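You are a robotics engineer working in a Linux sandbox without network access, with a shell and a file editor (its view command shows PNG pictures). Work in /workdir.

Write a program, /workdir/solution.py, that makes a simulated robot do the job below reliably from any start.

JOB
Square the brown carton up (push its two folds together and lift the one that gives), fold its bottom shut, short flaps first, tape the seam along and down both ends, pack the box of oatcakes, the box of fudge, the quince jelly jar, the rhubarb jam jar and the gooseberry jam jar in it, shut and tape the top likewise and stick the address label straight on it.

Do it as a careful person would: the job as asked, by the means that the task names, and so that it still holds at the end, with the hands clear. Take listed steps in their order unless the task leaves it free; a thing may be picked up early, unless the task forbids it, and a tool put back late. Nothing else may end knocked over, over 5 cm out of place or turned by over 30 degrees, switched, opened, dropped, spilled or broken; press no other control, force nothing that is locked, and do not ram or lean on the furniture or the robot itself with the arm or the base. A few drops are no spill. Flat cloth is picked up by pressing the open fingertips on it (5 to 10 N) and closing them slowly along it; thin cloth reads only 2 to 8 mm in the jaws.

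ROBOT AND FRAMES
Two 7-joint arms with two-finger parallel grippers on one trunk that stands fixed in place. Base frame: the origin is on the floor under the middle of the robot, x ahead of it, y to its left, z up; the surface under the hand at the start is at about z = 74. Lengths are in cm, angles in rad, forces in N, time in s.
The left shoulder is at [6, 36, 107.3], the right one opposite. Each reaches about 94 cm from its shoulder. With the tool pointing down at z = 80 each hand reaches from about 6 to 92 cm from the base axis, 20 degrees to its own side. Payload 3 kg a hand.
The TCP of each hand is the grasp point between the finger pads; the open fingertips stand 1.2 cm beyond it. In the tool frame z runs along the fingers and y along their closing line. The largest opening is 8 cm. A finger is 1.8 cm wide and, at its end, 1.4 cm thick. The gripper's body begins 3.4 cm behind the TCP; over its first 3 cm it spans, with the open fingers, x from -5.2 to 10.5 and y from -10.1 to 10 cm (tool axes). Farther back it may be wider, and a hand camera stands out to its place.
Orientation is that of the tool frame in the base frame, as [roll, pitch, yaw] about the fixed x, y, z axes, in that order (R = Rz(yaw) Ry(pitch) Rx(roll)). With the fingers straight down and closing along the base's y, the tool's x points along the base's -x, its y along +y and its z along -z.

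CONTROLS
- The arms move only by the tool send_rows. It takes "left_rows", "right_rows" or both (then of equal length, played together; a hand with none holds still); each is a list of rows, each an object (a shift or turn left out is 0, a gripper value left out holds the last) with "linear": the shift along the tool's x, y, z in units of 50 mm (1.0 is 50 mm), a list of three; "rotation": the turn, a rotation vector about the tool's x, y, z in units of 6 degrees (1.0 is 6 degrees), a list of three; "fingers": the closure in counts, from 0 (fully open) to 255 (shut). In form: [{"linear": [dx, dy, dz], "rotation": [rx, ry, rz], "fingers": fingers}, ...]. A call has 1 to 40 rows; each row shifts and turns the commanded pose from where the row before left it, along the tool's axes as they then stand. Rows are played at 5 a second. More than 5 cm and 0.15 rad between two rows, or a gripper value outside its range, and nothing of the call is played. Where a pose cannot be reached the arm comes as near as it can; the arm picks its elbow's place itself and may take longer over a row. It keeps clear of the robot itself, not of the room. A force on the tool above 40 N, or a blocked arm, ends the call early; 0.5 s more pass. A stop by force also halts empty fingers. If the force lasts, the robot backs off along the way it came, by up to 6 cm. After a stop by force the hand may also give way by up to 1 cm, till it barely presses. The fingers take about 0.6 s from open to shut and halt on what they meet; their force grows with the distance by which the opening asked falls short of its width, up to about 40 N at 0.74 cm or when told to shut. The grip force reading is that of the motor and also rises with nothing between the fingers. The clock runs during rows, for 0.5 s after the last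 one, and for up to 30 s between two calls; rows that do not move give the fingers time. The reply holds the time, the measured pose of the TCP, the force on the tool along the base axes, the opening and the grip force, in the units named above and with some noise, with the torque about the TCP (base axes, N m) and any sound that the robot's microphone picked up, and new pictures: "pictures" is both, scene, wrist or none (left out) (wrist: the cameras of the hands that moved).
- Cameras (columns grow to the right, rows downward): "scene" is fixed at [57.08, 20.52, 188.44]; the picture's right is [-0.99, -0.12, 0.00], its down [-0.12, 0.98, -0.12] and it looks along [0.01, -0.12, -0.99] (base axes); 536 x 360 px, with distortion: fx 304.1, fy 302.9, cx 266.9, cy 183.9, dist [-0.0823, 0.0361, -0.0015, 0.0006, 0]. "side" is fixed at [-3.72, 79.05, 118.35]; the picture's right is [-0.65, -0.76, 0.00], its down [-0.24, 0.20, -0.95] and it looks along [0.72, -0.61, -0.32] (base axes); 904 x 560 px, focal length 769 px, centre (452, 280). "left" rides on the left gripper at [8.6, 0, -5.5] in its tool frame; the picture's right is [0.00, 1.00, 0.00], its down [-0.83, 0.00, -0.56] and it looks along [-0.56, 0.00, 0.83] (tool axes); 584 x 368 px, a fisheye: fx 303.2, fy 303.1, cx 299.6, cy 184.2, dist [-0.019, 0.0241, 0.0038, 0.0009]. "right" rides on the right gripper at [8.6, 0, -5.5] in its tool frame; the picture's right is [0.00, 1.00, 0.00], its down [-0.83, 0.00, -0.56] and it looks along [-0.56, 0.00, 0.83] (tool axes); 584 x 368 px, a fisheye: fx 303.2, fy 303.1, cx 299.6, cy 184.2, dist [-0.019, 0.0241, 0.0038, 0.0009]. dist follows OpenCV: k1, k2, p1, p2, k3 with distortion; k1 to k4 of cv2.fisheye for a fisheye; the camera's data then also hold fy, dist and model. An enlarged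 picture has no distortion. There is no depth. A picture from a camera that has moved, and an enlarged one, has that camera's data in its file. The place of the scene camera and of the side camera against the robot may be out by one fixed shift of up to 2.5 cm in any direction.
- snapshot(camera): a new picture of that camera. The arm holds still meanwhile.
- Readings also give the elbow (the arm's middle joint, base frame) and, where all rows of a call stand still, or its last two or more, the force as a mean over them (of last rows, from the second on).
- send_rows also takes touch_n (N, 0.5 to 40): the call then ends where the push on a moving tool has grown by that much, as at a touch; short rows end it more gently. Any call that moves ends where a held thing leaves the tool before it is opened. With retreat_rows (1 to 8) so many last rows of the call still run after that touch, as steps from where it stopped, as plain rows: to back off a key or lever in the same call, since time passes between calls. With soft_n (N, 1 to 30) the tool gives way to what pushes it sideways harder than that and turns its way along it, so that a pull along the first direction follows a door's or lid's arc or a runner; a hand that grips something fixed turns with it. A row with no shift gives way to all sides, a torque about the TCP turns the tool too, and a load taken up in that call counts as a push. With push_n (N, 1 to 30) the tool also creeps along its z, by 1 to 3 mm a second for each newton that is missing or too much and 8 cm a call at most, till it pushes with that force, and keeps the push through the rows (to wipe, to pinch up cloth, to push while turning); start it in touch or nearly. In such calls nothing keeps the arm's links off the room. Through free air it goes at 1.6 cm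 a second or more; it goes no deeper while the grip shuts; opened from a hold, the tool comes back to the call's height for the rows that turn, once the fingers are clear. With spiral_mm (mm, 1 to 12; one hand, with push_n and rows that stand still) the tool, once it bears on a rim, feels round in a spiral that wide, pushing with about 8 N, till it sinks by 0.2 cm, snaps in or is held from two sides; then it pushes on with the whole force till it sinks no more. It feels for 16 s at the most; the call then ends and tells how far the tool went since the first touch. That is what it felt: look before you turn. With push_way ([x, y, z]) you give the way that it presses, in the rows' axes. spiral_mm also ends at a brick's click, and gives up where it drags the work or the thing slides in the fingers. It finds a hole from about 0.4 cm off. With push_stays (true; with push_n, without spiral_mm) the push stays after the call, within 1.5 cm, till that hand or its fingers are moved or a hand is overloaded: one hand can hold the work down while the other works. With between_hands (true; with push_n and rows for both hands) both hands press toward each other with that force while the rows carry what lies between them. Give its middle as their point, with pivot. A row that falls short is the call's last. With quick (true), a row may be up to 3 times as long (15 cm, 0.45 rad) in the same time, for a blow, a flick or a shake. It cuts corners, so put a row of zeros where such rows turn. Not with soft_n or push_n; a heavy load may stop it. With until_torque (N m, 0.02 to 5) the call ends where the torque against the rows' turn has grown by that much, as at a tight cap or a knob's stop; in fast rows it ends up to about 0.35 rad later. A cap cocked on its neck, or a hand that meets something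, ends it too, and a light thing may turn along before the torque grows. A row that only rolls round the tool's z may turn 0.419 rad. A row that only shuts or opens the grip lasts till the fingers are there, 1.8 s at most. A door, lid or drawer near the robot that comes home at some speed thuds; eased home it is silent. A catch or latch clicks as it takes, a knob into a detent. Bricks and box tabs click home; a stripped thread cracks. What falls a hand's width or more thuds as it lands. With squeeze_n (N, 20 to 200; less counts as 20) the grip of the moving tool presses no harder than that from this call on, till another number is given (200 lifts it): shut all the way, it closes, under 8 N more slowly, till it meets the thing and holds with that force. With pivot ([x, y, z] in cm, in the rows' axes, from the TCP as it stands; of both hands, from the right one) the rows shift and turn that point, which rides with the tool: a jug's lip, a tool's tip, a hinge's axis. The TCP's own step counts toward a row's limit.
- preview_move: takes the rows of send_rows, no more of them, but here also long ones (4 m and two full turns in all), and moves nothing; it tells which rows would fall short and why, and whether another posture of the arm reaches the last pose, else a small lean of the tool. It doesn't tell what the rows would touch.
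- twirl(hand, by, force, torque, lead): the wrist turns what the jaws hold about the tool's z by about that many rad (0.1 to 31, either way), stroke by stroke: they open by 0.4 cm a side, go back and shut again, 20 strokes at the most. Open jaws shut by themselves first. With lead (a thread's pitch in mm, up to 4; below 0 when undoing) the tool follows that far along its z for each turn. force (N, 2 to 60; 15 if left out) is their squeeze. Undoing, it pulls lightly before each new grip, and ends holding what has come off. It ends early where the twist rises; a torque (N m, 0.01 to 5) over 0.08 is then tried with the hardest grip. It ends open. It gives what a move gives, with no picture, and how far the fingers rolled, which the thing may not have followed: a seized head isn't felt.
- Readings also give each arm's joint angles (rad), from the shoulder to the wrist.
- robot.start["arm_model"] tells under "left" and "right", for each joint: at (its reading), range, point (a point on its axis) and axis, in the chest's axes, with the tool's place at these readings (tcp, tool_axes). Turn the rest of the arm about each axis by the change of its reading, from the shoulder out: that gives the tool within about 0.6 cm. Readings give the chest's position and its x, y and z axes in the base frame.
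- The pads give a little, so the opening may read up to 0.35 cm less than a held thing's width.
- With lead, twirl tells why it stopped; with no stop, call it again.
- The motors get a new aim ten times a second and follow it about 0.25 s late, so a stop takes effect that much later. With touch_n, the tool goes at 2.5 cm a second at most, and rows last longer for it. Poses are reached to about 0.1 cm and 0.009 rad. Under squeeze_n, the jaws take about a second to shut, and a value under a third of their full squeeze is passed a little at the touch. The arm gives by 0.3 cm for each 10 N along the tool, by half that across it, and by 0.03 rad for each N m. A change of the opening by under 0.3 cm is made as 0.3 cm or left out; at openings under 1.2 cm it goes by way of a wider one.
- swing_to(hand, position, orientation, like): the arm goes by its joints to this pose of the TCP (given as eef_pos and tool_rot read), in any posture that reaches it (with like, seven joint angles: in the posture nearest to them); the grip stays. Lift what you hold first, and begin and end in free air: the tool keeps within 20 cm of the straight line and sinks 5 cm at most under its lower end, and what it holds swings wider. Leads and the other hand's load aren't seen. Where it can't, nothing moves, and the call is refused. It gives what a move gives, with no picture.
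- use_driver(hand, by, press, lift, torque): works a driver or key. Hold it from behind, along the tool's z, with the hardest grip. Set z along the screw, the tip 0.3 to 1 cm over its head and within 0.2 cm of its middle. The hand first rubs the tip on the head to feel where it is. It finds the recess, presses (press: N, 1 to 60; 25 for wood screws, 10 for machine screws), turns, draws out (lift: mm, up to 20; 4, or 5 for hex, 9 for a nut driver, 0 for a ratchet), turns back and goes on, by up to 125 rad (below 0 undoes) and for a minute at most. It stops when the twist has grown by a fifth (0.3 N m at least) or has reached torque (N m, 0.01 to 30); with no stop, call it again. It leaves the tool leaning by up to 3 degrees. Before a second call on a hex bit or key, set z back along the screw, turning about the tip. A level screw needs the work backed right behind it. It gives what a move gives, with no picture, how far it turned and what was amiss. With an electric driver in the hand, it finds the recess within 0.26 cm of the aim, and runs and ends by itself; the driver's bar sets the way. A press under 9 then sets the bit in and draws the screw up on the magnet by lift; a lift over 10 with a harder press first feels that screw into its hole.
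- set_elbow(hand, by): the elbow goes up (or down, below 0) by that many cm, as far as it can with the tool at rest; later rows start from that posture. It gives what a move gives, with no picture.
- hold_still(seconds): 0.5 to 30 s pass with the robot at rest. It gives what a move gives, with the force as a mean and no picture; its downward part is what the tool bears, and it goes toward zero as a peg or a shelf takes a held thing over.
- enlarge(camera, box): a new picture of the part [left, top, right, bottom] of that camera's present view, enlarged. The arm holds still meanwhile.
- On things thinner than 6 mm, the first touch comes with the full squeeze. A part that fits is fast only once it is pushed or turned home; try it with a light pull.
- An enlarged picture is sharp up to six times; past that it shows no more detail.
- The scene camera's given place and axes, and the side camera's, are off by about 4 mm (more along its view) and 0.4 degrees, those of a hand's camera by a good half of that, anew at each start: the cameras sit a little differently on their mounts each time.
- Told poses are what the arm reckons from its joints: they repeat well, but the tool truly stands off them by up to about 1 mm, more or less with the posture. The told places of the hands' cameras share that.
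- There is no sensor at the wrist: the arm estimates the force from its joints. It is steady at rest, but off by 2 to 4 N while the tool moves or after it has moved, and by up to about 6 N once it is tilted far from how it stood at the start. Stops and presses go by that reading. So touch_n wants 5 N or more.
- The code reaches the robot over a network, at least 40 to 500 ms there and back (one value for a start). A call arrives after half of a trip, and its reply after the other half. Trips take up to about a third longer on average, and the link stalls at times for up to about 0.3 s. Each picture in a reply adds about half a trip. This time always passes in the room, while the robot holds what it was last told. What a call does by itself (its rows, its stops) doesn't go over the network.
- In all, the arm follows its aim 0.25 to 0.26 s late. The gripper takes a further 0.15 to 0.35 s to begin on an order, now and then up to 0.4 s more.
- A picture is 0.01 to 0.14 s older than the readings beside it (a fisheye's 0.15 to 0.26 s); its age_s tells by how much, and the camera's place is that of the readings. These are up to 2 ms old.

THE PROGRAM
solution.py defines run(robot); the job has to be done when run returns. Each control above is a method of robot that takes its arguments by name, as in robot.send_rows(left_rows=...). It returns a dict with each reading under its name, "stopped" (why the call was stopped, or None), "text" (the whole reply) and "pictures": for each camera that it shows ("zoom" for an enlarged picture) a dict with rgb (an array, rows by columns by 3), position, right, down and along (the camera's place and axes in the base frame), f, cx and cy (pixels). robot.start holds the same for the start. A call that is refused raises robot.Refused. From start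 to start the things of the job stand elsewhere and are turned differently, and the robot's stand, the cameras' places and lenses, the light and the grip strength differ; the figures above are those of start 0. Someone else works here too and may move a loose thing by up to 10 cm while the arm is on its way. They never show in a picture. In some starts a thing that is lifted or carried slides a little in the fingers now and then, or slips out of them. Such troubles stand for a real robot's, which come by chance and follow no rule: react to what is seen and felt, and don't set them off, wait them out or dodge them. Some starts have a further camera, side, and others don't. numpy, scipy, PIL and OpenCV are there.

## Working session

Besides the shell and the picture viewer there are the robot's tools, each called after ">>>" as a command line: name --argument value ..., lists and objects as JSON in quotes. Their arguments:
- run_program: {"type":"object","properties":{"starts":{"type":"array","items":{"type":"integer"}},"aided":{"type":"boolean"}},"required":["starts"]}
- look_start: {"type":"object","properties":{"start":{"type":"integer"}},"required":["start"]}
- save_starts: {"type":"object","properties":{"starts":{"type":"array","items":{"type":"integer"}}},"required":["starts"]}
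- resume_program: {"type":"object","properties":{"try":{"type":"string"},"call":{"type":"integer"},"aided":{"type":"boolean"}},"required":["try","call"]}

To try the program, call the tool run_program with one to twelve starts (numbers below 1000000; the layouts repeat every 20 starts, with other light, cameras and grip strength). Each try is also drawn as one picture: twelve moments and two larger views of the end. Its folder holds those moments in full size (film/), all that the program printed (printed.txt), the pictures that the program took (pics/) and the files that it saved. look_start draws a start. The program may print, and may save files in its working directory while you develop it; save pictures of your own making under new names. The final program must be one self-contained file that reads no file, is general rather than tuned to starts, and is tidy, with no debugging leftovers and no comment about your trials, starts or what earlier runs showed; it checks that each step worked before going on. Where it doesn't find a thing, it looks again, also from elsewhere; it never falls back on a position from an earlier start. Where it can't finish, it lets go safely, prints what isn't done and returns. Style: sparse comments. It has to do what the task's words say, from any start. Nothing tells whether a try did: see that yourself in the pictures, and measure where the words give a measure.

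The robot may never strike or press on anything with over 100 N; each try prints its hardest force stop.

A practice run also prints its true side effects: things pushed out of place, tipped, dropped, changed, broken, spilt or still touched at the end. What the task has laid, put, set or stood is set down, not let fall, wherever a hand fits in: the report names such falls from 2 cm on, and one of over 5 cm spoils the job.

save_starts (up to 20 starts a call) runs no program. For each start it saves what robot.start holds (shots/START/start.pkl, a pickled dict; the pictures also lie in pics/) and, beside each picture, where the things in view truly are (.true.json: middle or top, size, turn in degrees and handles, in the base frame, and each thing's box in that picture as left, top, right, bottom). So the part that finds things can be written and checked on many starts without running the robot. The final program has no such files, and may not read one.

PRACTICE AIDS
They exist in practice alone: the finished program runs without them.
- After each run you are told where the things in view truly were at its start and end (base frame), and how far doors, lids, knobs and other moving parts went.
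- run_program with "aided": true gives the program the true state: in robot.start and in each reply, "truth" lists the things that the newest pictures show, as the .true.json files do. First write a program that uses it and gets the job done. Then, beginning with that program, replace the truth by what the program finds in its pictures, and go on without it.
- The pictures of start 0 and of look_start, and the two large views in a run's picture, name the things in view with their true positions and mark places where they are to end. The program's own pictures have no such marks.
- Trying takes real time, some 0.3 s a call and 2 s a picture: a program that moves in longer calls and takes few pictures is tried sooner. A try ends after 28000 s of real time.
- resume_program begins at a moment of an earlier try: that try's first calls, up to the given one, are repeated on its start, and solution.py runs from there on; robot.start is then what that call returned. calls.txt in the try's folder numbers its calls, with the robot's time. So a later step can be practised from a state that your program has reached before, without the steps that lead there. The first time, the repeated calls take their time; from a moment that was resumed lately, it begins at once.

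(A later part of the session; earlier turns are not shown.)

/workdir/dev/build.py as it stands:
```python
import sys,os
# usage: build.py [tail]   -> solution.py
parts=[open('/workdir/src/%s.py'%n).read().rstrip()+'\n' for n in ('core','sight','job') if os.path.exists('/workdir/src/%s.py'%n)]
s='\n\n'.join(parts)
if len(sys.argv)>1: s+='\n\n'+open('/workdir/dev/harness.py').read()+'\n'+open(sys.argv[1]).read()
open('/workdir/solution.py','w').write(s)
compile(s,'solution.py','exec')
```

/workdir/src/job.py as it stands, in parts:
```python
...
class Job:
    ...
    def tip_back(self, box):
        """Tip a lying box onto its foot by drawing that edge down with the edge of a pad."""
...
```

```bash
cd /workdir && diff -u backup/src_088/core.py src/core.py; diff -u backup/src_088/sight.py src/sight.py; diff -u backup/src_088/job.py src/job.py
```

```text
--- backup/src_088/sight.py	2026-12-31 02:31:13.284843439 +0000
+++ src/sight.py	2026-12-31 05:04:46.430447799 +0000
@@ -351,6 +351,7 @@
     return seek(layer, 8, allowed, fit, lambda f: f.inside > 0.75 and f.around < 0.35)
 
 
+TRAY, BOX_DEPTH = 74.4, 4.0
 LYING_JAR = join(drum(2.35, -3.1, 1.2), drum(2.05, 2.0, 3.1)) @ np.array([-Z, Y, X])
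 
 
@@ -359,7 +360,7 @@
 
     def __init__(self, name, tint, height, length=None):
         self.name, self.tint, self.height, self.length = name, tint, height, length
-        self.pose, self.packed, self.toppled = None, False, False
+        self.pose, self.packed, self.toppled, self.slope = None, False, False, 0.0
 
     def shape(self, extent):
         """The extent is how far the colour shows down a box's sides, or out to a lid's rim."""
@@ -367,6 +368,12 @@
             return block((-self.length / 2, -2, self.height - np.clip(extent, 1.5, self.height)), (self.length / 2, 2, self.height))
         return drum(extent, self.height - 0.8, self.height)
 
+    def on_face(self, slope, extent=BOX_DEPTH):
+        """A toppled box; one end may rest on something."""
+        half = vec(self.length, self.height, BOX_DEPTH) / 2
+        solid = block(Z * (BOX_DEPTH - np.clip(extent, 1.5, BOX_DEPTH)) - half, half) @ rot(Y, slope)
+        return solid + Z * (half[0] * abs(sin(slope)) + half[2] * cos(slope))
+
     def colour(self, view):
         colour = cv2.morphologyEx(self.tint(view).astype(np.float32), cv2.MORPH_OPEN, np.ones((3, 3)))
         if self.length:
@@ -376,18 +383,27 @@
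                 cv2.fillConvexPoly(colour, cv2.convexHull(contour), 1.0)
         return colour
 
-    def find(self, views, allowed, floor=74.4):
+    def find(self, views, allowed):
         def fit(x, y):
             turns = range(0, 180, 12) if self.length else [0]
             guesses = [(x + dx, y + dy, a, extent) for dx in (-1, 0, 1) for dy in (-1, 0, 1) for a in turns
                        for extent in ((2, 4, 5.5) if self.length else (1.9,))]
-            return Fit(views, self.colour, lambda x, y, heading, extent: posed(self.shape(extent), x, y, heading, floor),
+            return Fit(views, self.colour, lambda x, y, heading, extent: posed(self.shape(extent), x, y, heading, TRAY),
                        guesses, (0.6, 0.6, 5, 1) if self.length else (0.6, 0.6, 0, 0.1), (8, 4, 2))
-        return seek(overlay(views, self.colour, floor + self.height - 0.5), 5 if self.length else 3.5, allowed, fit,
+        return seek(overlay(views, self.colour, TRAY + self.height - 0.5), 5 if self.length else 3.5, allowed, fit,
                     lambda f: f.around < 0.3 and (f.inside > 0.6 if self.length else f.inside > 0.75 and 1.4 < f.values[3] < 2.4))
 
     def find_lying(self, views, allowed):
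-        """A jar on its side, heading from its foot to its lid."""
+        """A box on its face, or a jar on its side, heading from its foot to its lid."""
+        def fit_box(x, y):
+            flat, leant = (Fit(views, self.colour, lambda x, y, heading, *form: posed(self.on_face(*form), x, y, heading, TRAY),
+                               product(x + vec(-2, -1, 0, 1, 2), y + vec(-2, -1, 0, 1, 2), range(0, 180, 12), slopes, extents),
+                               (0.6, 0.6, 5, *spreads), (8, 4, 2))
+                           for slopes, extents, spreads in (([0], [2, 4], (0, 1)), ([-60, -40, -20, 20, 40, 60], [4], (8, 0))))
+            return leant if leant.merit > 1.35 * flat.merit else flat
+        if self.length:
+            return seek(overlay(views, self.colour, TRAY + 5), 5, allowed, fit_box, lambda f: f.inside > 0.6 and f.around < 0.3)
+
         def fit(x, y):
             fits = []
             for side in (0, 90, 180, 270):
@@ -396,6 +412,14 @@
             return max(fits, key=lambda found: found.merit)
         return seek(overlay(views, self.colour, 77.5), 2.5, allowed, fit, lambda f: f.inside > 0.75 and f.around < 0.35)
 
+    def foot_shows(self, views, heading):
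+        """How plain a toppled box is on its right side; its top bears a label."""
+        middle = self.on_face(self.slope)[0].mean(0) - Y * self.height / 2
+        side = posed(np.linspace(middle - X * 1.5, middle + X * 1.5, 5), *self.pose[:2], heading, TRAY)
+        view = max(views, key=lambda v: v.eye @ way(heading - 90))
+        at = view.project(side).astype(np.float32)
+        return cv2.remap(blur(self.tint(view), 1), at[None, :, 0], at[None, :, 1], cv2.INTER_NEAREST).sum()
+
 
 def the_items():
     return [Item("box of oatcakes", View.blue, 6.0, 10.0), Item("box of fudge", View.purple, 5.5, 7.5),
--- backup/src_088/job.py	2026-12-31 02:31:13.284871929 +0000
+++ src/job.py	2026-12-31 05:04:46.431524840 +0000
@@ -36,7 +36,7 @@
     def __init__(self, robot):
         self.arms = Arms(robot)
         self.cast, self.mount = {}, {h: np.zeros(3) for h in SIDE}
-        self.edge = self.tray = self.to_any = self.to_tall = self.to_roll = None
+        self.edge = self.tray = self.to_any = self.to_tall = self.to_roll = self.to_tray = None
         self.centre, self.heading, self.corner, self.spot = np.zeros(3), 0.0, 2.0, None
         self.items = the_items()
         self.gun = self.gun_home = self.gripped = self.hold = self.taping = self.label = None
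@@ -155,7 +155,9 @@
             item.pose = found.values[:3]
         self.tray = np.mean([item.pose for item in self.items], 0) * (1, 1, 0)
         taken, tall = occupied(views, self.edge, flat.shape(*flat.values))
-        tall |= footprint(join(posed(FEEDER, *self.label), *[posed(i.shape(2.4), *i.pose) for i in self.items]))
+        goods = join(*[posed(i.shape(2.4), *i.pose) for i in self.items])
+        tall |= footprint(join(posed(FEEDER, *self.label), goods))
+        self.to_tray = distances(footprint(goods.reshape(1, -1, 3)))
         self.to_any, self.to_tall = distances(taken | tall), distances(tall)
         self.to_roll = distances(tall | footprint(posed(drum(5.4, 0, 0), *self.gun)))
 
@@ -877,9 +879,9 @@
             found = item.find(views, allowed)
             if found:
                 return found
-            found = not item.length and item.find_lying(views, allowed)
+            found = item.find_lying(views, allowed)
             if found:
-                item.pose, item.toppled = found.values, True
+                item.pose, item.toppled = found.values[:3], True
                 raise Trouble(f"the {item.name} has toppled")
         raise Trouble(f"the {item.name} was not found")
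 
@@ -898,7 +900,7 @@
                 towards = 160 if pitch > 0 else 30
             else:
                 towards = min(max(final, 40), 200)
-            tip = max(74.4 + item.height + height, (79.5 + 0.035 * abs(pitch)) * self.inside(item))
+            tip = max(TRAY + item.height + height, (79.5 + 0.035 * abs(pitch)) * self.inside(item))
             return placed(vec(*item.pose[:2], tip) + way(towards) * offset, leaning(way(towards), pitch), TIP, opening)
         for attempt in range(3):
             # Glare may hide an end of a box, so it is seen from the side first.
@@ -914,15 +916,91 @@
             if closer:
                 item.pose = closer.values[:3]
             if closer or attempt:
-                arms.go("left", hand(1.5, 6.2), step=2)
                 low = hand(-min(item.height - 4.35, 1.45))
-                if not arms.go("left", low, step=1.0, touch_n=8) and 3.6 < arms.grip("left", SHUT, squeeze_n=20) < 4.9:
+                blocked = arms.go("left", hand(1.5, 6.2), step=2, touch_n=15) or arms.go("left", low, step=1.0, touch_n=8)
+                if not blocked and 3.6 < arms.grip("left", SHUT, squeeze_n=20) < 4.9:
                     self.put_back["left"] = lambda: self.set_down(low)
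                     return
                 arms.grip("left", 6.2)
             arms.go("left", hand(20))
+            if item.length and not self.inside(item) and self.see_toppled(item):
+                raise Trouble(f"the {item.name} has toppled")
         raise Trouble(f"the {item.name} could not be taken")
 
+    def see_toppled(self, box):
+        """Whether the box lies on its face. If so, its heading is made such that its foot is on the right."""
+        heading, views = 110 + wrap(box.pose[2] - 110, 180), []
+        for side in (-90, 90):
+            self.arms.swing("left", (vec(*box.pose[:2], 101) + way(heading + side) * 10, leaning(way(heading))))
+            self.arms.grip("left", OPEN, squeeze_n=200)
+            views += self.look("left")
+        upright, lying = (find(views, within(box.pose, 6)) for find in (box.find, box.find_lying))
+        box.toppled = bool(lying) and not (upright and upright.merit > 1.15 * lying.merit)
+        if box.toppled:
+            box.pose, box.slope = lying.values[:3], lying.values[3]
+            if box.foot_shows(views, box.pose[2] + 180) > box.foot_shows(views, box.pose[2]):
+                box.pose, box.slope = box.pose + (0, 0, 180), -box.slope
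+            for item in self.items:
+                found = not (item.packed or item.toppled) and item.find(views, within(item.pose, 8))
+                item.pose = found.values[:3] if found else item.pose
+        return box.toppled
+
+    def make_room(self, box):
+        """Move a lying box to where it can be tipped up on the tray."""
+        arms, half = self.arms, box.height / 2
+        others = [posed(i.shape(2.4), *i.pose) for i in self.items if i is not box and not i.packed]
+        room = distances(footprint(join(*others, posed(block((-12, -16, 0), (12, 16, 0)), *self.centre[:2], self.heading))))
+        offset = max((vec(0.25) * np.sign(box.slope) if box.slope else np.linspace(-0.3, 0.3, 7)) * box.length,
+                     key=lambda x: min(lookup(room, posed(rectangle(x - 1, x + 1, -5.2, 5.2), *box.pose)).min(), 1.5) - 0.1 * abs(x))
+        turn = 110 + wrap(box.pose[2] - 110, 180) - box.pose[2]
+        swept = rectangle(-box.length / 2, box.length / 2, -half - 3, half)
+        shapes = swept, np.r_[swept, rectangle(-1, 1, -half - 6, half + 4.5)], rectangle(-3, 3, -half - 10, half)
+        spots, plans = MAP[self.to_tray == 0][::3], []
+        for heading in np.arange(20, 201, 10) - turn:
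+            under, *beside = (spots[:, None] + posed(points, 0, 0, heading) for points in shapes)
+            fingers, body = (np.minimum(lookup(room, points).min(1), 1) for points in beside)
+            merit = 3 * fingers + body - lookup(self.to_tray, under).max(1)
+            plans.append((merit.max(), *spots[merit.argmax(), :2], heading))
+        target = vec(*max(plans)[1:])
+
+        def hand(pose, height, opening=None, back=0):
+            point = posed(X * (offset - back), *pose, TRAY + BOX_DEPTH - 1.5 + height)
+            return placed(point, leaning(way(pose[2] + turn)), TIP, opening)
+        raised = (box.length / 2 + abs(offset)) * sin(box.slope)
+        low = hand(box.pose, abs(raised), back=offset * (1 - cos(box.slope)))
+        arms.swing("left", (low[0] + Z * 22, low[1]))
+        arms.go("left", (low[0] + Z * 5, low[1], box.height + 1.2))
+        if arms.go("left", low, step=1.0, touch_n=8) or abs(arms.grip("left", SHUT, squeeze_n=20) - box.height) > 0.6:
+            arms.grip("left", box.height + 1.2)
+            raise Trouble(f"the {box.name} was missed")
+        self.put_back["left"] = lambda: self.set_down(low, box.height + 1.2)
+        arms.go("left", *[hand(box.pose + (target - box.pose) * t, 8 + abs(raised)) for t in np.linspace(0, 1, 7)], step=3)
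+        # A slanting box turns level between the pads as its lower end is drawn along the tray.
+        arms.go("left", hand(target, 1 + abs(raised), back=0.8 * raised), hand(target, -0.3), step=0.5, touch_n=12)
+        self.release("left", box.height + 1.2)
+        arms.go("left", arms.shifted("left", Z * 8))
+        box.pose = target
+
+    def tip_back(self, box):
+        """Tip a lying box onto its foot by drawing that edge down with the edge of a pad."""
+        for _ in range(2):
+            if self.inside(box) or not self.see_toppled(box):
+                return
+            box.toppled = False
+            self.make_room(box)
+            if not box.slope:
+                break
+        out, axes = way(box.pose[2] - 90), leaning(way(110 + wrap(box.pose[2] - 110, 180)))
+        pad, axes = TIP + Y * math.copysign(OPEN / 2, axes[:, 1] @ out), rot(np.cross(Z, out), 15) @ axes
+        edge = vec(*box.pose[:2], TRAY) + out * box.height / 2
+
+        def press(angle, rise=0):
+            return placed(edge + rot(np.cross(Z, out), angle) @ (Z * (BOX_DEPTH - 0.5) - out * 0.9) + Z * rise, axes, pad, OPEN)
+        self.arms.go("left", press(0, 6), press(0, 1.2), squeeze_n=200)
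+        self.arms.go("left", *[press(angle) for angle in np.r_[0, 0:64:4]], press(80, 2.5), step=0.3)
+        self.arms.go("left", press(80, 20))
+        box.pose = box.pose + out * (box.height / 2 + 1)
+
     def stand_up(self, jar):
         """Take a toppled jar by its middle and turn it so far that it settles on its foot, on the emptied tray."""
         arms, views = self.arms, []
@@ -954,11 +1032,11 @@
         arms.go("left", arms.shifted("left", -slant[:, 2] * 6), step=1.5)
         arms.rise("left")
 
-    def set_down(self, pose):
+    def set_down(self, pose, opening=6.2):
         arms = self.arms
         arms.go("left", arms.shifted("left", Z * (99 - arms.aim["left"][0][2])), *[(pose[0] + Z * z, *pose[1:]) for z in (19, 1)], step=3)
         arms.go("left", (pose[0] - Z * 0.5, *pose[1:]), step=0.5, touch_n=6)
-        self.release("left", 6.2)
+        self.release("left", opening)
 
     def put_in(self, item, x, y, heading, pitch=0.0, offset=0.0):
         """The camera ends up towards `heading` of the carton's frame."""
@@ -1006,9 +1084,9 @@
             raise Trouble("the long flaps do not stay open")
         self.aside("right", 27)
         slots = [(-4.7, -2.0, 0, 0, 1.3), (5.2, -2.0, 180, 0, 1.8), (5.6, 1.8, 180, 17), (0, 1.8, 180, -15), (-5.6, 1.8, 0, 17)]
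-        for item, slot in sorted(zip(self.items, slots), key=lambda pair: pair[0].toppled):
+        for item, slot in sorted(zip(self.items, slots), key=lambda pair: (not pair[0].length, pair[0].toppled)):
             if item.toppled:
-                self.stand_up(item)
+                (self.tip_back if item.length else self.stand_up)(item)
             if not item.packed:
                 self.put_in(item, *slot)
 
```

```bash
cd /workdir
rm -rf backup/src_098; cp -r src backup/src_098; python3 dev/build.py && python3 dev/smoke.py 3 2>/dev/null | tail; cp solution.py backup/solution_098.py; wc -l solution.py; python3 -m pyflakes solution.py 2>/dev/null | head; grep -n "open(\|pickle\|imwrite\|truth" solution.py | head
```

```text
Trying again: a fold was missed.
1905 solution.py
```

```bash
cd /workdir && sed -n 1,420p src/job.py
```

```text
# Points of the hand, in the tool frame.
TIP = vec(0, 0, 1.2)
BLOCK = vec(-5.25, 0, -4.6)
FINGER = 0.9
HAND = join(block((-1.2, -5.5, -3.4), (1.2, 5.5, 1.2)), block((-5.3, -10.2, -12), (3.3, 10.2, -3.4)),
            block((3, -2.5, -10), (11.5, 2.5, -5)), drum(6, -28, -12))
HAND_POINTS = np.array([(x, y, z) for x0, x1, width, z in ((0, 0, 4.4, 0.6), (-3, 3, 10.2, -3.4), (-5.3, -5.3, 3, -4.6), (6, 11.5, 2.5, -5),
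                                                          (-4, 4, 10.2, -9), (-6, 6, 6, -15), (-6, 6, 6, -22))
                        for x in np.linspace(x0, x1, 3) for y in np.linspace(-width, width, 9)])

# Height of the long flaps' hinges when the carton stands bottom up, and upright.
BOTTOM_UP, UPRIGHT = 90.7, 83.8

# The tape gun's grip and roller, about the middle of its roll on the table.
GUN_GRIP = vec(-7.7, -2.6, 4.25)
GUN_ROLLER = vec(10.45, -6.1, 2.9)
GUN_NOSE = drum(1.3, 0, 5.4, *GUN_ROLLER[:2])[0]
HANDLE_END = vec(-17.3, -2.7, 2.9)
GUN_BODY = np.r_[drum(5.4, 0, 5.4)[0], GUN_NOSE, np.linspace((-19, -2.7, 2.9), (-6, -2.7, 2.9), 6)]
FEEDER = block((-5.7, -6, 0), (8.5, 6, 0))


def rectangle(x0, x1, y0, y1):
    """Points along its sides."""
    return np.array([(x, y, 0) for x in np.linspace(x0, x1, int((x1 - x0) / 2) + 2)
                     for y in np.linspace(y0, y1, int((y1 - y0) / 2) + 2) if x in (x0, x1) or y in (y0, y1)])


def headroom(points, axes, skyline):
    """How high the hand stays above everything with its TCP at the points."""
    hand = np.array(points)[:, None] + HAND_POINTS @ axes.T
    return (hand[..., 2] - lookup(skyline, hand)).min()


class Job:
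    def __init__(self, robot):
        self.arms = Arms(robot)
        self.cast, self.mount = {}, {h: np.zeros(3) for h in SIDE}
        self.edge = self.tray = self.to_any = self.to_tall = self.to_roll = self.to_tray = None
        self.centre, self.heading, self.corner, self.spot = np.zeros(3), 0.0, 2.0, None
        self.items = the_items()
        self.gun = self.gun_home = self.gripped = self.hold = self.taping = self.label = None
        self.put_back, self.creased = {}, set()
        self.notch_offsets = cycle((0.05, 0.2, -0.1))
        self.gun_away = self.laid = self.label_held = self.label_laid = False

    # The carton's frame: x along the seam away from the robot, y to the left, z as in the base.

    @property
    def along(self):
        return way(self.heading)

    @property
    def left(self):
        return way(self.heading + 90)

    def at(self, x, y, z):
        return self.centre + self.along * x + self.left * y + Z * z

    def out(self, hand):
        return self.left * SIDE[hand]

    def ready(self, *hands, side=13.0, height=114.0, tilt=12.0):
        """Rise, and take up a fresh posture from which the camera sees the carton."""
        self.arms.rise(*hands)
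        for hand in hands:
            self.arms.swing(hand, (self.at(0, side * SIDE[hand], height), leaning(self.out(hand), tilt)))

    def aside(self, hand, side=24):
        self.arms.go(hand, (self.at(0, side * SIDE[hand], 112), leaning(self.out(hand), 20), None))

    def both(self, pose, values, **options):
        return self.arms.move({h: [pose(h, *np.atleast_1d(v)) for v in values] for h in SIDE}, **options)

    def release(self, hand, opening):
        self.put_back.pop(hand, None)
        self.arms.grip(hand, opening)

    def lower_and_release(self, hand):
        arms = self.arms
        arms.go(hand, arms.shifted(hand, X * max(self.edge + 8 - arms.aim[hand][0][0], 0)), step=2)
        arms.go(hand, arms.shifted(hand, Z * (TABLE + 2 - arms.aim[hand][0][2])), step=1.0, touch_n=7)
        self.release(hand, arms.width(hand) + 2.5)

    def holds(self, hand):
        return hand in self.put_back and self.arms.note(self.arms.robot.hold_still(seconds=2))[hand + "_width"] > 0.12

    def let_go(self):
        """Set down what the hands hold and take them up out of the way."""
        arms = self.arms
        for hand in ("right", "left"):
            with suppress(Trouble):
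                if self.holds(hand):
                    self.put_back[hand]()
            with suppress(Trouble):
                if self.holds(hand):
                    self.lower_and_release(hand)
            self.put_back.pop(hand, None)
            with suppress(Trouble):
                if arms.aim[hand][0][2] < 104:
                    arms.go(hand, arms.shifted(hand, -arms.aim[hand][1][:, 2] * 5), step=2.5)
            with suppress(Trouble):
                arms.rise(hand)

    def persist(self, step, tries=7):
        """Each step starts by looking, so it can be tried again from whatever state it left."""
        for _ in range(tries - 1):
            try:
                return step()
            except Trouble as trouble:
                print(f"Trying again: {str(trouble).split(';')[0]}.")
                self.let_go()
        return step()

    # Looking.

    def look(self, *hands, fingers=False):
        views = []
        for hand in hands:
            picture = dict(self.arms.robot.snapshot(camera=hand)["pictures"][hand])
            picture["position"] = vec(*picture["position"]) + self.arms.pose(hand)[1] @ self.mount[hand]
            if hand not in self.cast:
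                self.cast[hand] = table_cast(picture)
            views.append(View(picture, self.cast[hand], fingers))
            position, axes = self.arms.pose("left" if hand == "right" else "right")
            views[-1].hide(HAND @ axes.T + position)
        return views

    def survey(self):
        arms = self.arms

        def lookout(hand, x, y):
            return vec(x, y * SIDE[hand], 118), leaning(-X, -15), OPEN
        arms.move({h: [arms.shifted(h, Z * 8 - X * 2, OPEN)] for h in SIDE})
        for hand in ("right", "left"):
            arms.swing(hand, lookout(hand, 42, 24))
        self.edge = table_edge(self.look(*SIDE))
        for x, y in ((19, 24), (14, 34), (25, 18)):
            arms.move({h: [lookout(h, self.edge + x, y)] for h in SIDE})
            views = self.look(*SIDE)
            on_table = (MAP[..., 0] > self.edge) & (MAP[..., 0] < self.edge + 55)
            flat = find_flat(views, on_table)
            if flat is None:
                continue
            left = MAP[..., 1] > flat.values[1]
            gun, label = find_gun(views[1:], on_table & ~left), find_label(views[1:], on_table & ~left)
            items = [item.find(views[:1], on_table & left) for item in self.items]
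            if gun and label and all(items):
                break
        else:
            raise Trouble("not all things were found")
        self.place_carton(flat.values)
        self.gun, self.gun_home, self.label = gun.values, gun.values, label.values
        for item, found in zip(self.items, items):
            item.pose = found.values[:3]
        self.tray = np.mean([item.pose for item in self.items], 0) * (1, 1, 0)
        taken, tall = occupied(views, self.edge, flat.shape(*flat.values))
        goods = join(*[posed(i.shape(2.4), *i.pose) for i in self.items])
        tall |= footprint(join(posed(FEEDER, *self.label), goods))
        self.to_tray = distances(footprint(goods.reshape(1, -1, 3)))
        self.to_any, self.to_tall = distances(taken | tall), distances(tall)
        self.to_roll = distances(tall | footprint(posed(drum(5.4, 0, 0), *self.gun)))

    def calibrate(self):
        """Two looks from opposite sides show how far each hand's camera sits off its told place."""
        jar = min((i for i in self.items if not i.length), key=lambda i: i.pose[0])
        things = {"left": (jar.pose, 60, jar.find), "right": (self.gun, 175, find_gun)}
        seen = {h: [] for h in SIDE}
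        for turn in (0, 180):
            for hand, (pose, heading, find) in things.items():
                self.arms.swing(hand, (vec(*pose[:2], 104), leaning(way(heading + turn))))
                seen[hand].append(find(self.look(hand), within(pose, 4)))
        for hand, (first, second) in seen.items():
            if first and second and np.linalg.norm((second.values - first.values)[:2]) < 1.8:
                self.mount[hand] = leaning(way(things[hand][1])).T @ vec(*(second.values - first.values)[:2] / 2, 0)

    def place_carton(self, values):
        self.centre, self.heading = vec(*values[:2], 0), values[2]

    def fit_carton(self, views, shape, forms, spreads, wide):
        shifts = np.arange(-12, 13, 3) if wide else [0]
        turns = range(-75, 91, 15) if wide else [0]
        guesses = [(self.centre[0] + dx, self.centre[1] + dy, self.heading + turn, *form)
                   for dx in shifts for dy in shifts for turn in turns for form in forms]
        return Fit(views, View.card, lambda x, y, heading, *form: posed(shape(*form), x, y, heading),
                   guesses, (1, 1, 4, *spreads), (0, 10, 5, 2) if wide else (10, 5, 2),
                   vec(0, 0, 0, *[2 / s ** 1.3 for s in spreads]))

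    def see(self, *states, hands=tuple(SIDE)):
        """Find the carton. A state is a shape, likely values of it and their spreads; the best one and its values are returned."""
        views = self.look(*hands)
        for wide, again in ((False, False), (True, False), (True, True)):
            if again:
                back = {h: [self.arms.shifted(h, 0)] for h in hands}
                self.arms.move({h: [self.arms.shifted(h, Z * 8 + self.out(h) * 6)] for h in hands})
                views = self.look(*hands)
                self.arms.move(back)
            fits = [self.fit_carton(views, *state, wide) for state in states]
            best = max(fits, key=lambda fit: fit.merit)
            if best.around < (0.45 if best.bare < 0.02 else 0.12) and best.bare < 0.08:
                self.place_carton(best.values)
                return fits.index(best), best.values[3:]
        raise Trouble("the carton is not as it should be")

    def lying(self):
        return lying_shape, [[self.corner]], [4]

    def standing(self, level, *forms):
        """A form gives the angles of the upper flaps: short and long, or far, left, near and right."""
        def shape(corner, *flaps):
            return carton_shape(corner, flaps, STRAIGHT if level == BOTTOM_UP else CLOSED) + Z * (level - 4.8)
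        return shape, [(self.corner, *np.resize(form, 4)) for form in forms], [4, 12, 8, 12, 8]

    def see_flaps(self, level, *forms, hands=tuple(SIDE)):
        self.corner, *flaps = self.see(self.standing(level, *forms), hands=hands)[1]
        return flaps

    # Squaring up.

    def room_to_square(self):
        """The nearest pose of the flat carton that leaves room for both hands beside its folds."""
        carton = rectangle(-11.8, 11.8, -17, 17)
        parts = [(self.to_any, np.r_[carton, rectangle(-4, 4, -19.5, 19.5)]),
                 (self.to_tall, np.r_[rectangle(-12, 12, 17, 25), rectangle(-2.5, 2.5, 17, 32)]),
                 (self.to_roll, np.r_[rectangle(-10.4, 10.4, -22, -17), rectangle(-2.5, 2.5, -30, -17)])]
        shifts = np.array([(x, y, 0) for x in range(-20, 9) for y in range(-15, 16)], float)
        spots = self.centre + shifts
        plans = []
        for heading in [*range(-30, 6, 5), min(max(self.heading, -30), 5)]:
            turn = heading - self.heading
            room = [lookup(layer, spots[:, None] + posed(points, 0, 0, heading)).min(1) for layer, points in parts]
            room += [lookup(self.to_any, self.centre + shifts[:, None] * t + posed(carton, 0, 0, self.heading + turn * t)).min(1) + 1.5
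                     for t in (0.3, 0.65)]
            room.append(spots[:, 0] + posed(rectangle(-4.8, 4.8, -3, 17), 0, 0, heading)[:, 0].min() - self.edge - 1)
            # The right wrist has to stay away from both shoulders.
            room.append(np.linalg.norm(spots - way(heading + 90) * 21.5 - (6, -36, 0), axis=1) - 26)
            room.append(np.linalg.norm(spots + rot(Z, heading) @ (-35.8, 4.7, 0) - (6, 36, 0), axis=1) - 21)
            reach = np.maximum(np.abs(spots[:, 0] - 7 * sin(heading) - 50) - 12, 0)
            merit = np.minimum(np.min(room, 0), 2.4) - 0.2 * reach - 0.02 * np.linalg.norm(shifts, axis=1) - 0.01 * abs(heading + 5)
            plans.append((merit.max(), *spots[merit.argmax(), :2], heading))
        return vec(*max(plans)[1:])

    def slide_flat(self, target):
        start = vec(*self.centre[:2], self.heading)

        def press(hand, share, height):
            pose = start + (target - start) * share
            out = way(pose[2] + 90 * SIDE[hand])
            return placed(vec(*pose[:2], TABLE + 1.1 - 0.13 * SIDE[hand] + height) + out * 7, leaning(out), TIP, OPEN)
        self.both(press, [(0, 12), (0, 1)])
        self.both(press, [(0, -0.25)], step=0.5)
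        self.both(press, [(t, -0.25) for t in np.linspace(0, 1, 7)], step=0.8, turn=0.05)
        self.both(press, [(1, 1), (1, 12)])
        self.place_carton(target)

    def push_folds(self):
        """The left fold is held while the right one is pushed towards it and lifted, and then bent over to stay."""
        arms, flat, lift = self.arms, self.corner < 12, next(self.notch_offsets)
        base = self.centre + self.left * 7 * cos(self.corner)

        def finger(hand, y, z, tilt):
            return placed(base + self.left * y + Z * (TABLE + z), leaning(self.out(hand), tilt), TIP - X * FINGER, 4.9)

        def push(hand, angle, clear=0, rise=0):
            if hand == "left":
                return finger(hand, 10 + clear - np.interp(angle, [8, 30, 70], [0.7, 0.5, 0.2]),
                              np.interp(angle, [15, 60], [0.3, 0.9]) + rise, np.interp(angle, [15, 60], [7, 28]))
            radius = 14 - np.interp(angle, [8, 30, 71, 85, 90, 120], [0.7, 0.5, 0.5, 0.9, 0.8, 0.1])
            notch = np.interp(angle, [15, 45, 90, 120], [0.38 + lift, 0.38, 0.38, 0.58]) + radius * sin(angle)
            return finger(hand, -10 - radius * cos(angle) - clear, notch + rise, 7)
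        start = 2 if flat else self.corner
        self.both(push, [(start, -3, 13)])
        if self.both(push, [(start, 2, 4), (start, 2, 1.5)], touch_n=14):
            raise Trouble("there is no room beside the folds")
        self.both(push, [(start, 2, 0), (start, 0, 0)], step=0.4)
        for angles in np.array_split(np.linspace(start, 85, 13)[1:], 4):
            if flat and angles[0] < 60 and (arms.force("left") - arms.force("right")) @ self.left < 8:
                raise Trouble("a fold was missed")
            self.both(push, angles, step=0.6)
        arms.go("left", push("left", 85, 1.2, 0.2), finger("left", 12, 12, 25), finger("left", 25, 22, 15), step=2)
        arms.go("right", *[push("right", a) for a in (94, 102, 110, 120, 130, 135)], step=0.7)
        arms.go("right", *[push("right", a, 0, 0.2) for a in (125, 110, 100)], push("right", 100, 0, 8), step=1.0)
        self.corner = 83
        self.centre = base - self.left * 7 * cos(self.corner)

    def square_up(self):
        for _ in range(6):
            flat = self.corner < 20
            self.ready(*SIDE, **(dict(side=11, height=108, tilt=-5) if flat else {}))
            self.corner, = self.see((lying_shape, [[self.corner], [2], [45], [83]], [4]))[1]
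            if self.corner > 72:
                return
            target = self.room_to_square()
            if self.corner < 12 and np.abs((target - (*self.centre[:2], self.heading)) * (1, 1, 0.3)).max() > 1.2:
                self.slide_flat(target)
            else:
                self.push_folds()
        raise Trouble("the carton does not open")

    def work_spot(self):
        spots = np.array([(x, y, 0) for x in np.arange(self.edge + 11.5, self.edge + 25, 0.5) for y in range(-10, 20)])
        parts = [(self.to_any, rectangle(-11, 15, -9, 9)), (self.to_roll, rectangle(-10, 9, -18.5, 18.5))]
        room = [lookup(layer, spots[:, None] + points).min(1) for layer, points in parts]
        # Within the left arm's reach, and not too near for the right arm to tape the near end.
        x, y, _ = spots.T
        room += [81 - np.hypot(x + 4, y - 34), np.hypot(x - 33.3, y + 14) - 23.5, x - 44]
        return spots[np.argmax(-np.exp(-np.array(room) / 1.5).sum(0) - 0.002 * np.abs(x - 55))]

    def pinch_flap(self):
        if not 0.15 < self.arms.grip("right", SHUT) < 0.6:
            self.arms.grip("right", 4.2)
            raise Trouble("the flap was missed")
        self.put_back["right"] = lambda: self.lower_and_release("right")

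    def tip_up(self):
        """Lift the lying carton by a bottom flap and stand it on its top flaps."""
        arms = self.arms
        grip = vec(-9.3, -7 * cos(self.corner), 7 * sin(self.corner) + 0.17)

        def hold(middle, heading, pitch, back=0, opening=None):
            turn = rot(Z, heading) @ rot(Y, pitch)
            return middle + turn @ (grip - X * back), turn @ frame(X, -Y), opening
        middle, heading, spot = self.at(0, 0, TABLE + 0.35 + 7 * sin(self.corner)), self.heading, self.spot
        self.aside("left", 30)
        arms.swing("right", hold(middle + Z * 18, heading, 35, 5))
        arms.go("right", hold(middle + Z * 8, heading, 0, 5.5, 4.2), hold(middle, heading, 0, 5.5, 4.2))
        arms.go("right", hold(middle, heading, 0, 0, 4.2), step=1.5)
        self.pinch_flap()
        high = middle + Z * 8
        arms.go("right", hold(high, heading, 0), step=2)
        arms.go("right", *[hold(high + (spot + Z * 89.5 - high) * t, heading, 90 * t) for t in np.linspace(0, 1, 13)[1:]],
                *[hold(spot + Z * 89.5, h, 90) for h in np.linspace(heading, -90, 9)[1:]], hold(spot + Z * 87, -90, 90), step=2)
        arms.go("right", hold(spot + Z * 85.85, -90, 90), step=0.5)
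        self.release("right", 4.2)
        arms.go("right", arms.shifted("right", Z * 8))
        self.centre, self.heading = spot, 0.0

    def carry_to_spot(self, level):
        """Move the standing carton by its right long flap. True if that was needed."""
        arms = self.arms
        if np.linalg.norm(self.centre - self.spot) < 2.5 and abs(self.heading) < 7:
            return False
        grip = vec(-7 * cos(self.corner), -7 * sin(self.corner) - 0.17, level + 4.8)

        def hold(share, height, opening=None):
            heading = self.heading * (1 - share)
            middle = self.centre + (self.spot - self.centre) * share
            return middle + rot(Z, heading) @ grip + Z * height, leaning(-way(heading)), opening
        self.aside("left", 30)
        arms.swing("right", hold(0, 14))
        arms.go("right", hold(0, 5, 4.2))
        arms.go("right", hold(0, 0, 4.2), step=1.5)
        self.pinch_flap()
        arms.go("right", *[hold(share, 2) for share in np.linspace(0, 1, 9)], step=1.5)
        arms.go("right", hold(1, 0), step=0.5)
        self.release("right", 4.2)
        arms.go("right", hold(1, 8))
        self.centre, self.heading = self.spot, 0.0
        return True

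    def in_place(self, slack):
        return np.linalg.norm(self.centre - self.spot) < 3.5 * slack and abs(self.heading - 1.5) < 7.5 * slack

    def realign(self, level):
        """Slide the carton back to its spot between the hands' bodies."""
        def squeeze(hand, share, gap, height=0):
            out = way(self.heading * (1 - share) + 90 * SIDE[hand])
            middle = self.centre + (self.spot - self.centre) * share + Z * (max(level - 4.5, 82.6) + height)
            return placed(middle + out * (7.35 + gap), leaning(out, 12), BLOCK, SHUT)
        self.ready(*SIDE)
        self.both(squeeze, [(0, 3, 22), (0, 1.5, 0)])
        self.both(squeeze, [(0, -0.6)], step=0.5)
        self.both(squeeze, [(share, -0.6) for share in np.linspace(0, 1, 9)], step=1.0, turn=0.06)
        self.both(squeeze, [(1, 1.5), (1, 3, 22)], step=2)
        self.centre, self.heading = self.spot, 0.0

    def stand_bottom_up(self):
        self.spot = self.work_spot()
        for _ in range(4):
            self.ready(*SIDE)
            stands, (self.corner, *_) = self.see(self.lying(), self.standing(BOTTOM_UP, (0, 0)))
            if not stands:
                self.tip_up()
            elif not self.carry_to_spot(BOTTOM_UP):
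                return
        raise Trouble("the carton does not stay on end")

    # Flaps. An angle is 0 when the flap stands in line with its wall and 90 when it is shut.

    @staticmethod
    def flap_axes(out, angle):
        """Directions from the hinge to the free edge, and out of the flap's outer face."""
        return Z * cos(angle) - out * sin(angle), out * cos(angle) + Z * sin(angle)

    def edge_press(self, hinge, out, angle, tilt, depth, axes=None, opening=4.2):
        """The rubber ends of the fingers bear on the free edge, which keeps the light carton from sliding."""
        up, face = self.flap_axes(out, angle)
        axes = leaning(out, tilt) if axes is None else axes
        half = FINGER if opening else 1.4
        lateral = out * cos(tilt) - Z * sin(tilt)
        if angle + tilt <= 90:
            return placed(hinge + up * (7 - depth) + face * 0.35 - lateral * 0.17, axes, TIP, opening)
        return placed(hinge + up * (7.17 - depth - half) + face * 0.35 - lateral * half, axes, TIP, opening)

    def face_push(self, hinge, out, angle, tilt):
        up, face = self.flap_axes(out, angle)
        return placed(hinge + up * 5.6 + face * (0.35 + FINGER * abs(cos(angle + tilt))), leaning(out, tilt), TIP, 4.2)

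    def crease_short_flap(self, level, end, start):
        """Bend it well past shut, so that it springs back only halfway."""
        arms = self.arms
        axes = leaning(self.left)

        def press(angle, depth):
            return self.edge_press(self.at(10 * end, 2, level - 0.35), self.along * end, angle, 0, depth, axes, SHUT)
        angles = [start] + [a for a in (4, 8, 14, 20, 28, 36, 45, 55, 65, 78, 90, 98, 106) if a > start]
        arms.go("left", press(start, -4), press(start, -1))
        arms.go("left", *[press(a, np.interp(a, [20, 60], [0.35, 0.1])) for a in angles], step=0.6)
        arms.go("left", *[press(a, 0) for a in (95, 80, 65, 50, 35)], (self.at(5 * end, 2, level + 12), axes, None), step=1.5)
        self.creased.add((level, end))
```

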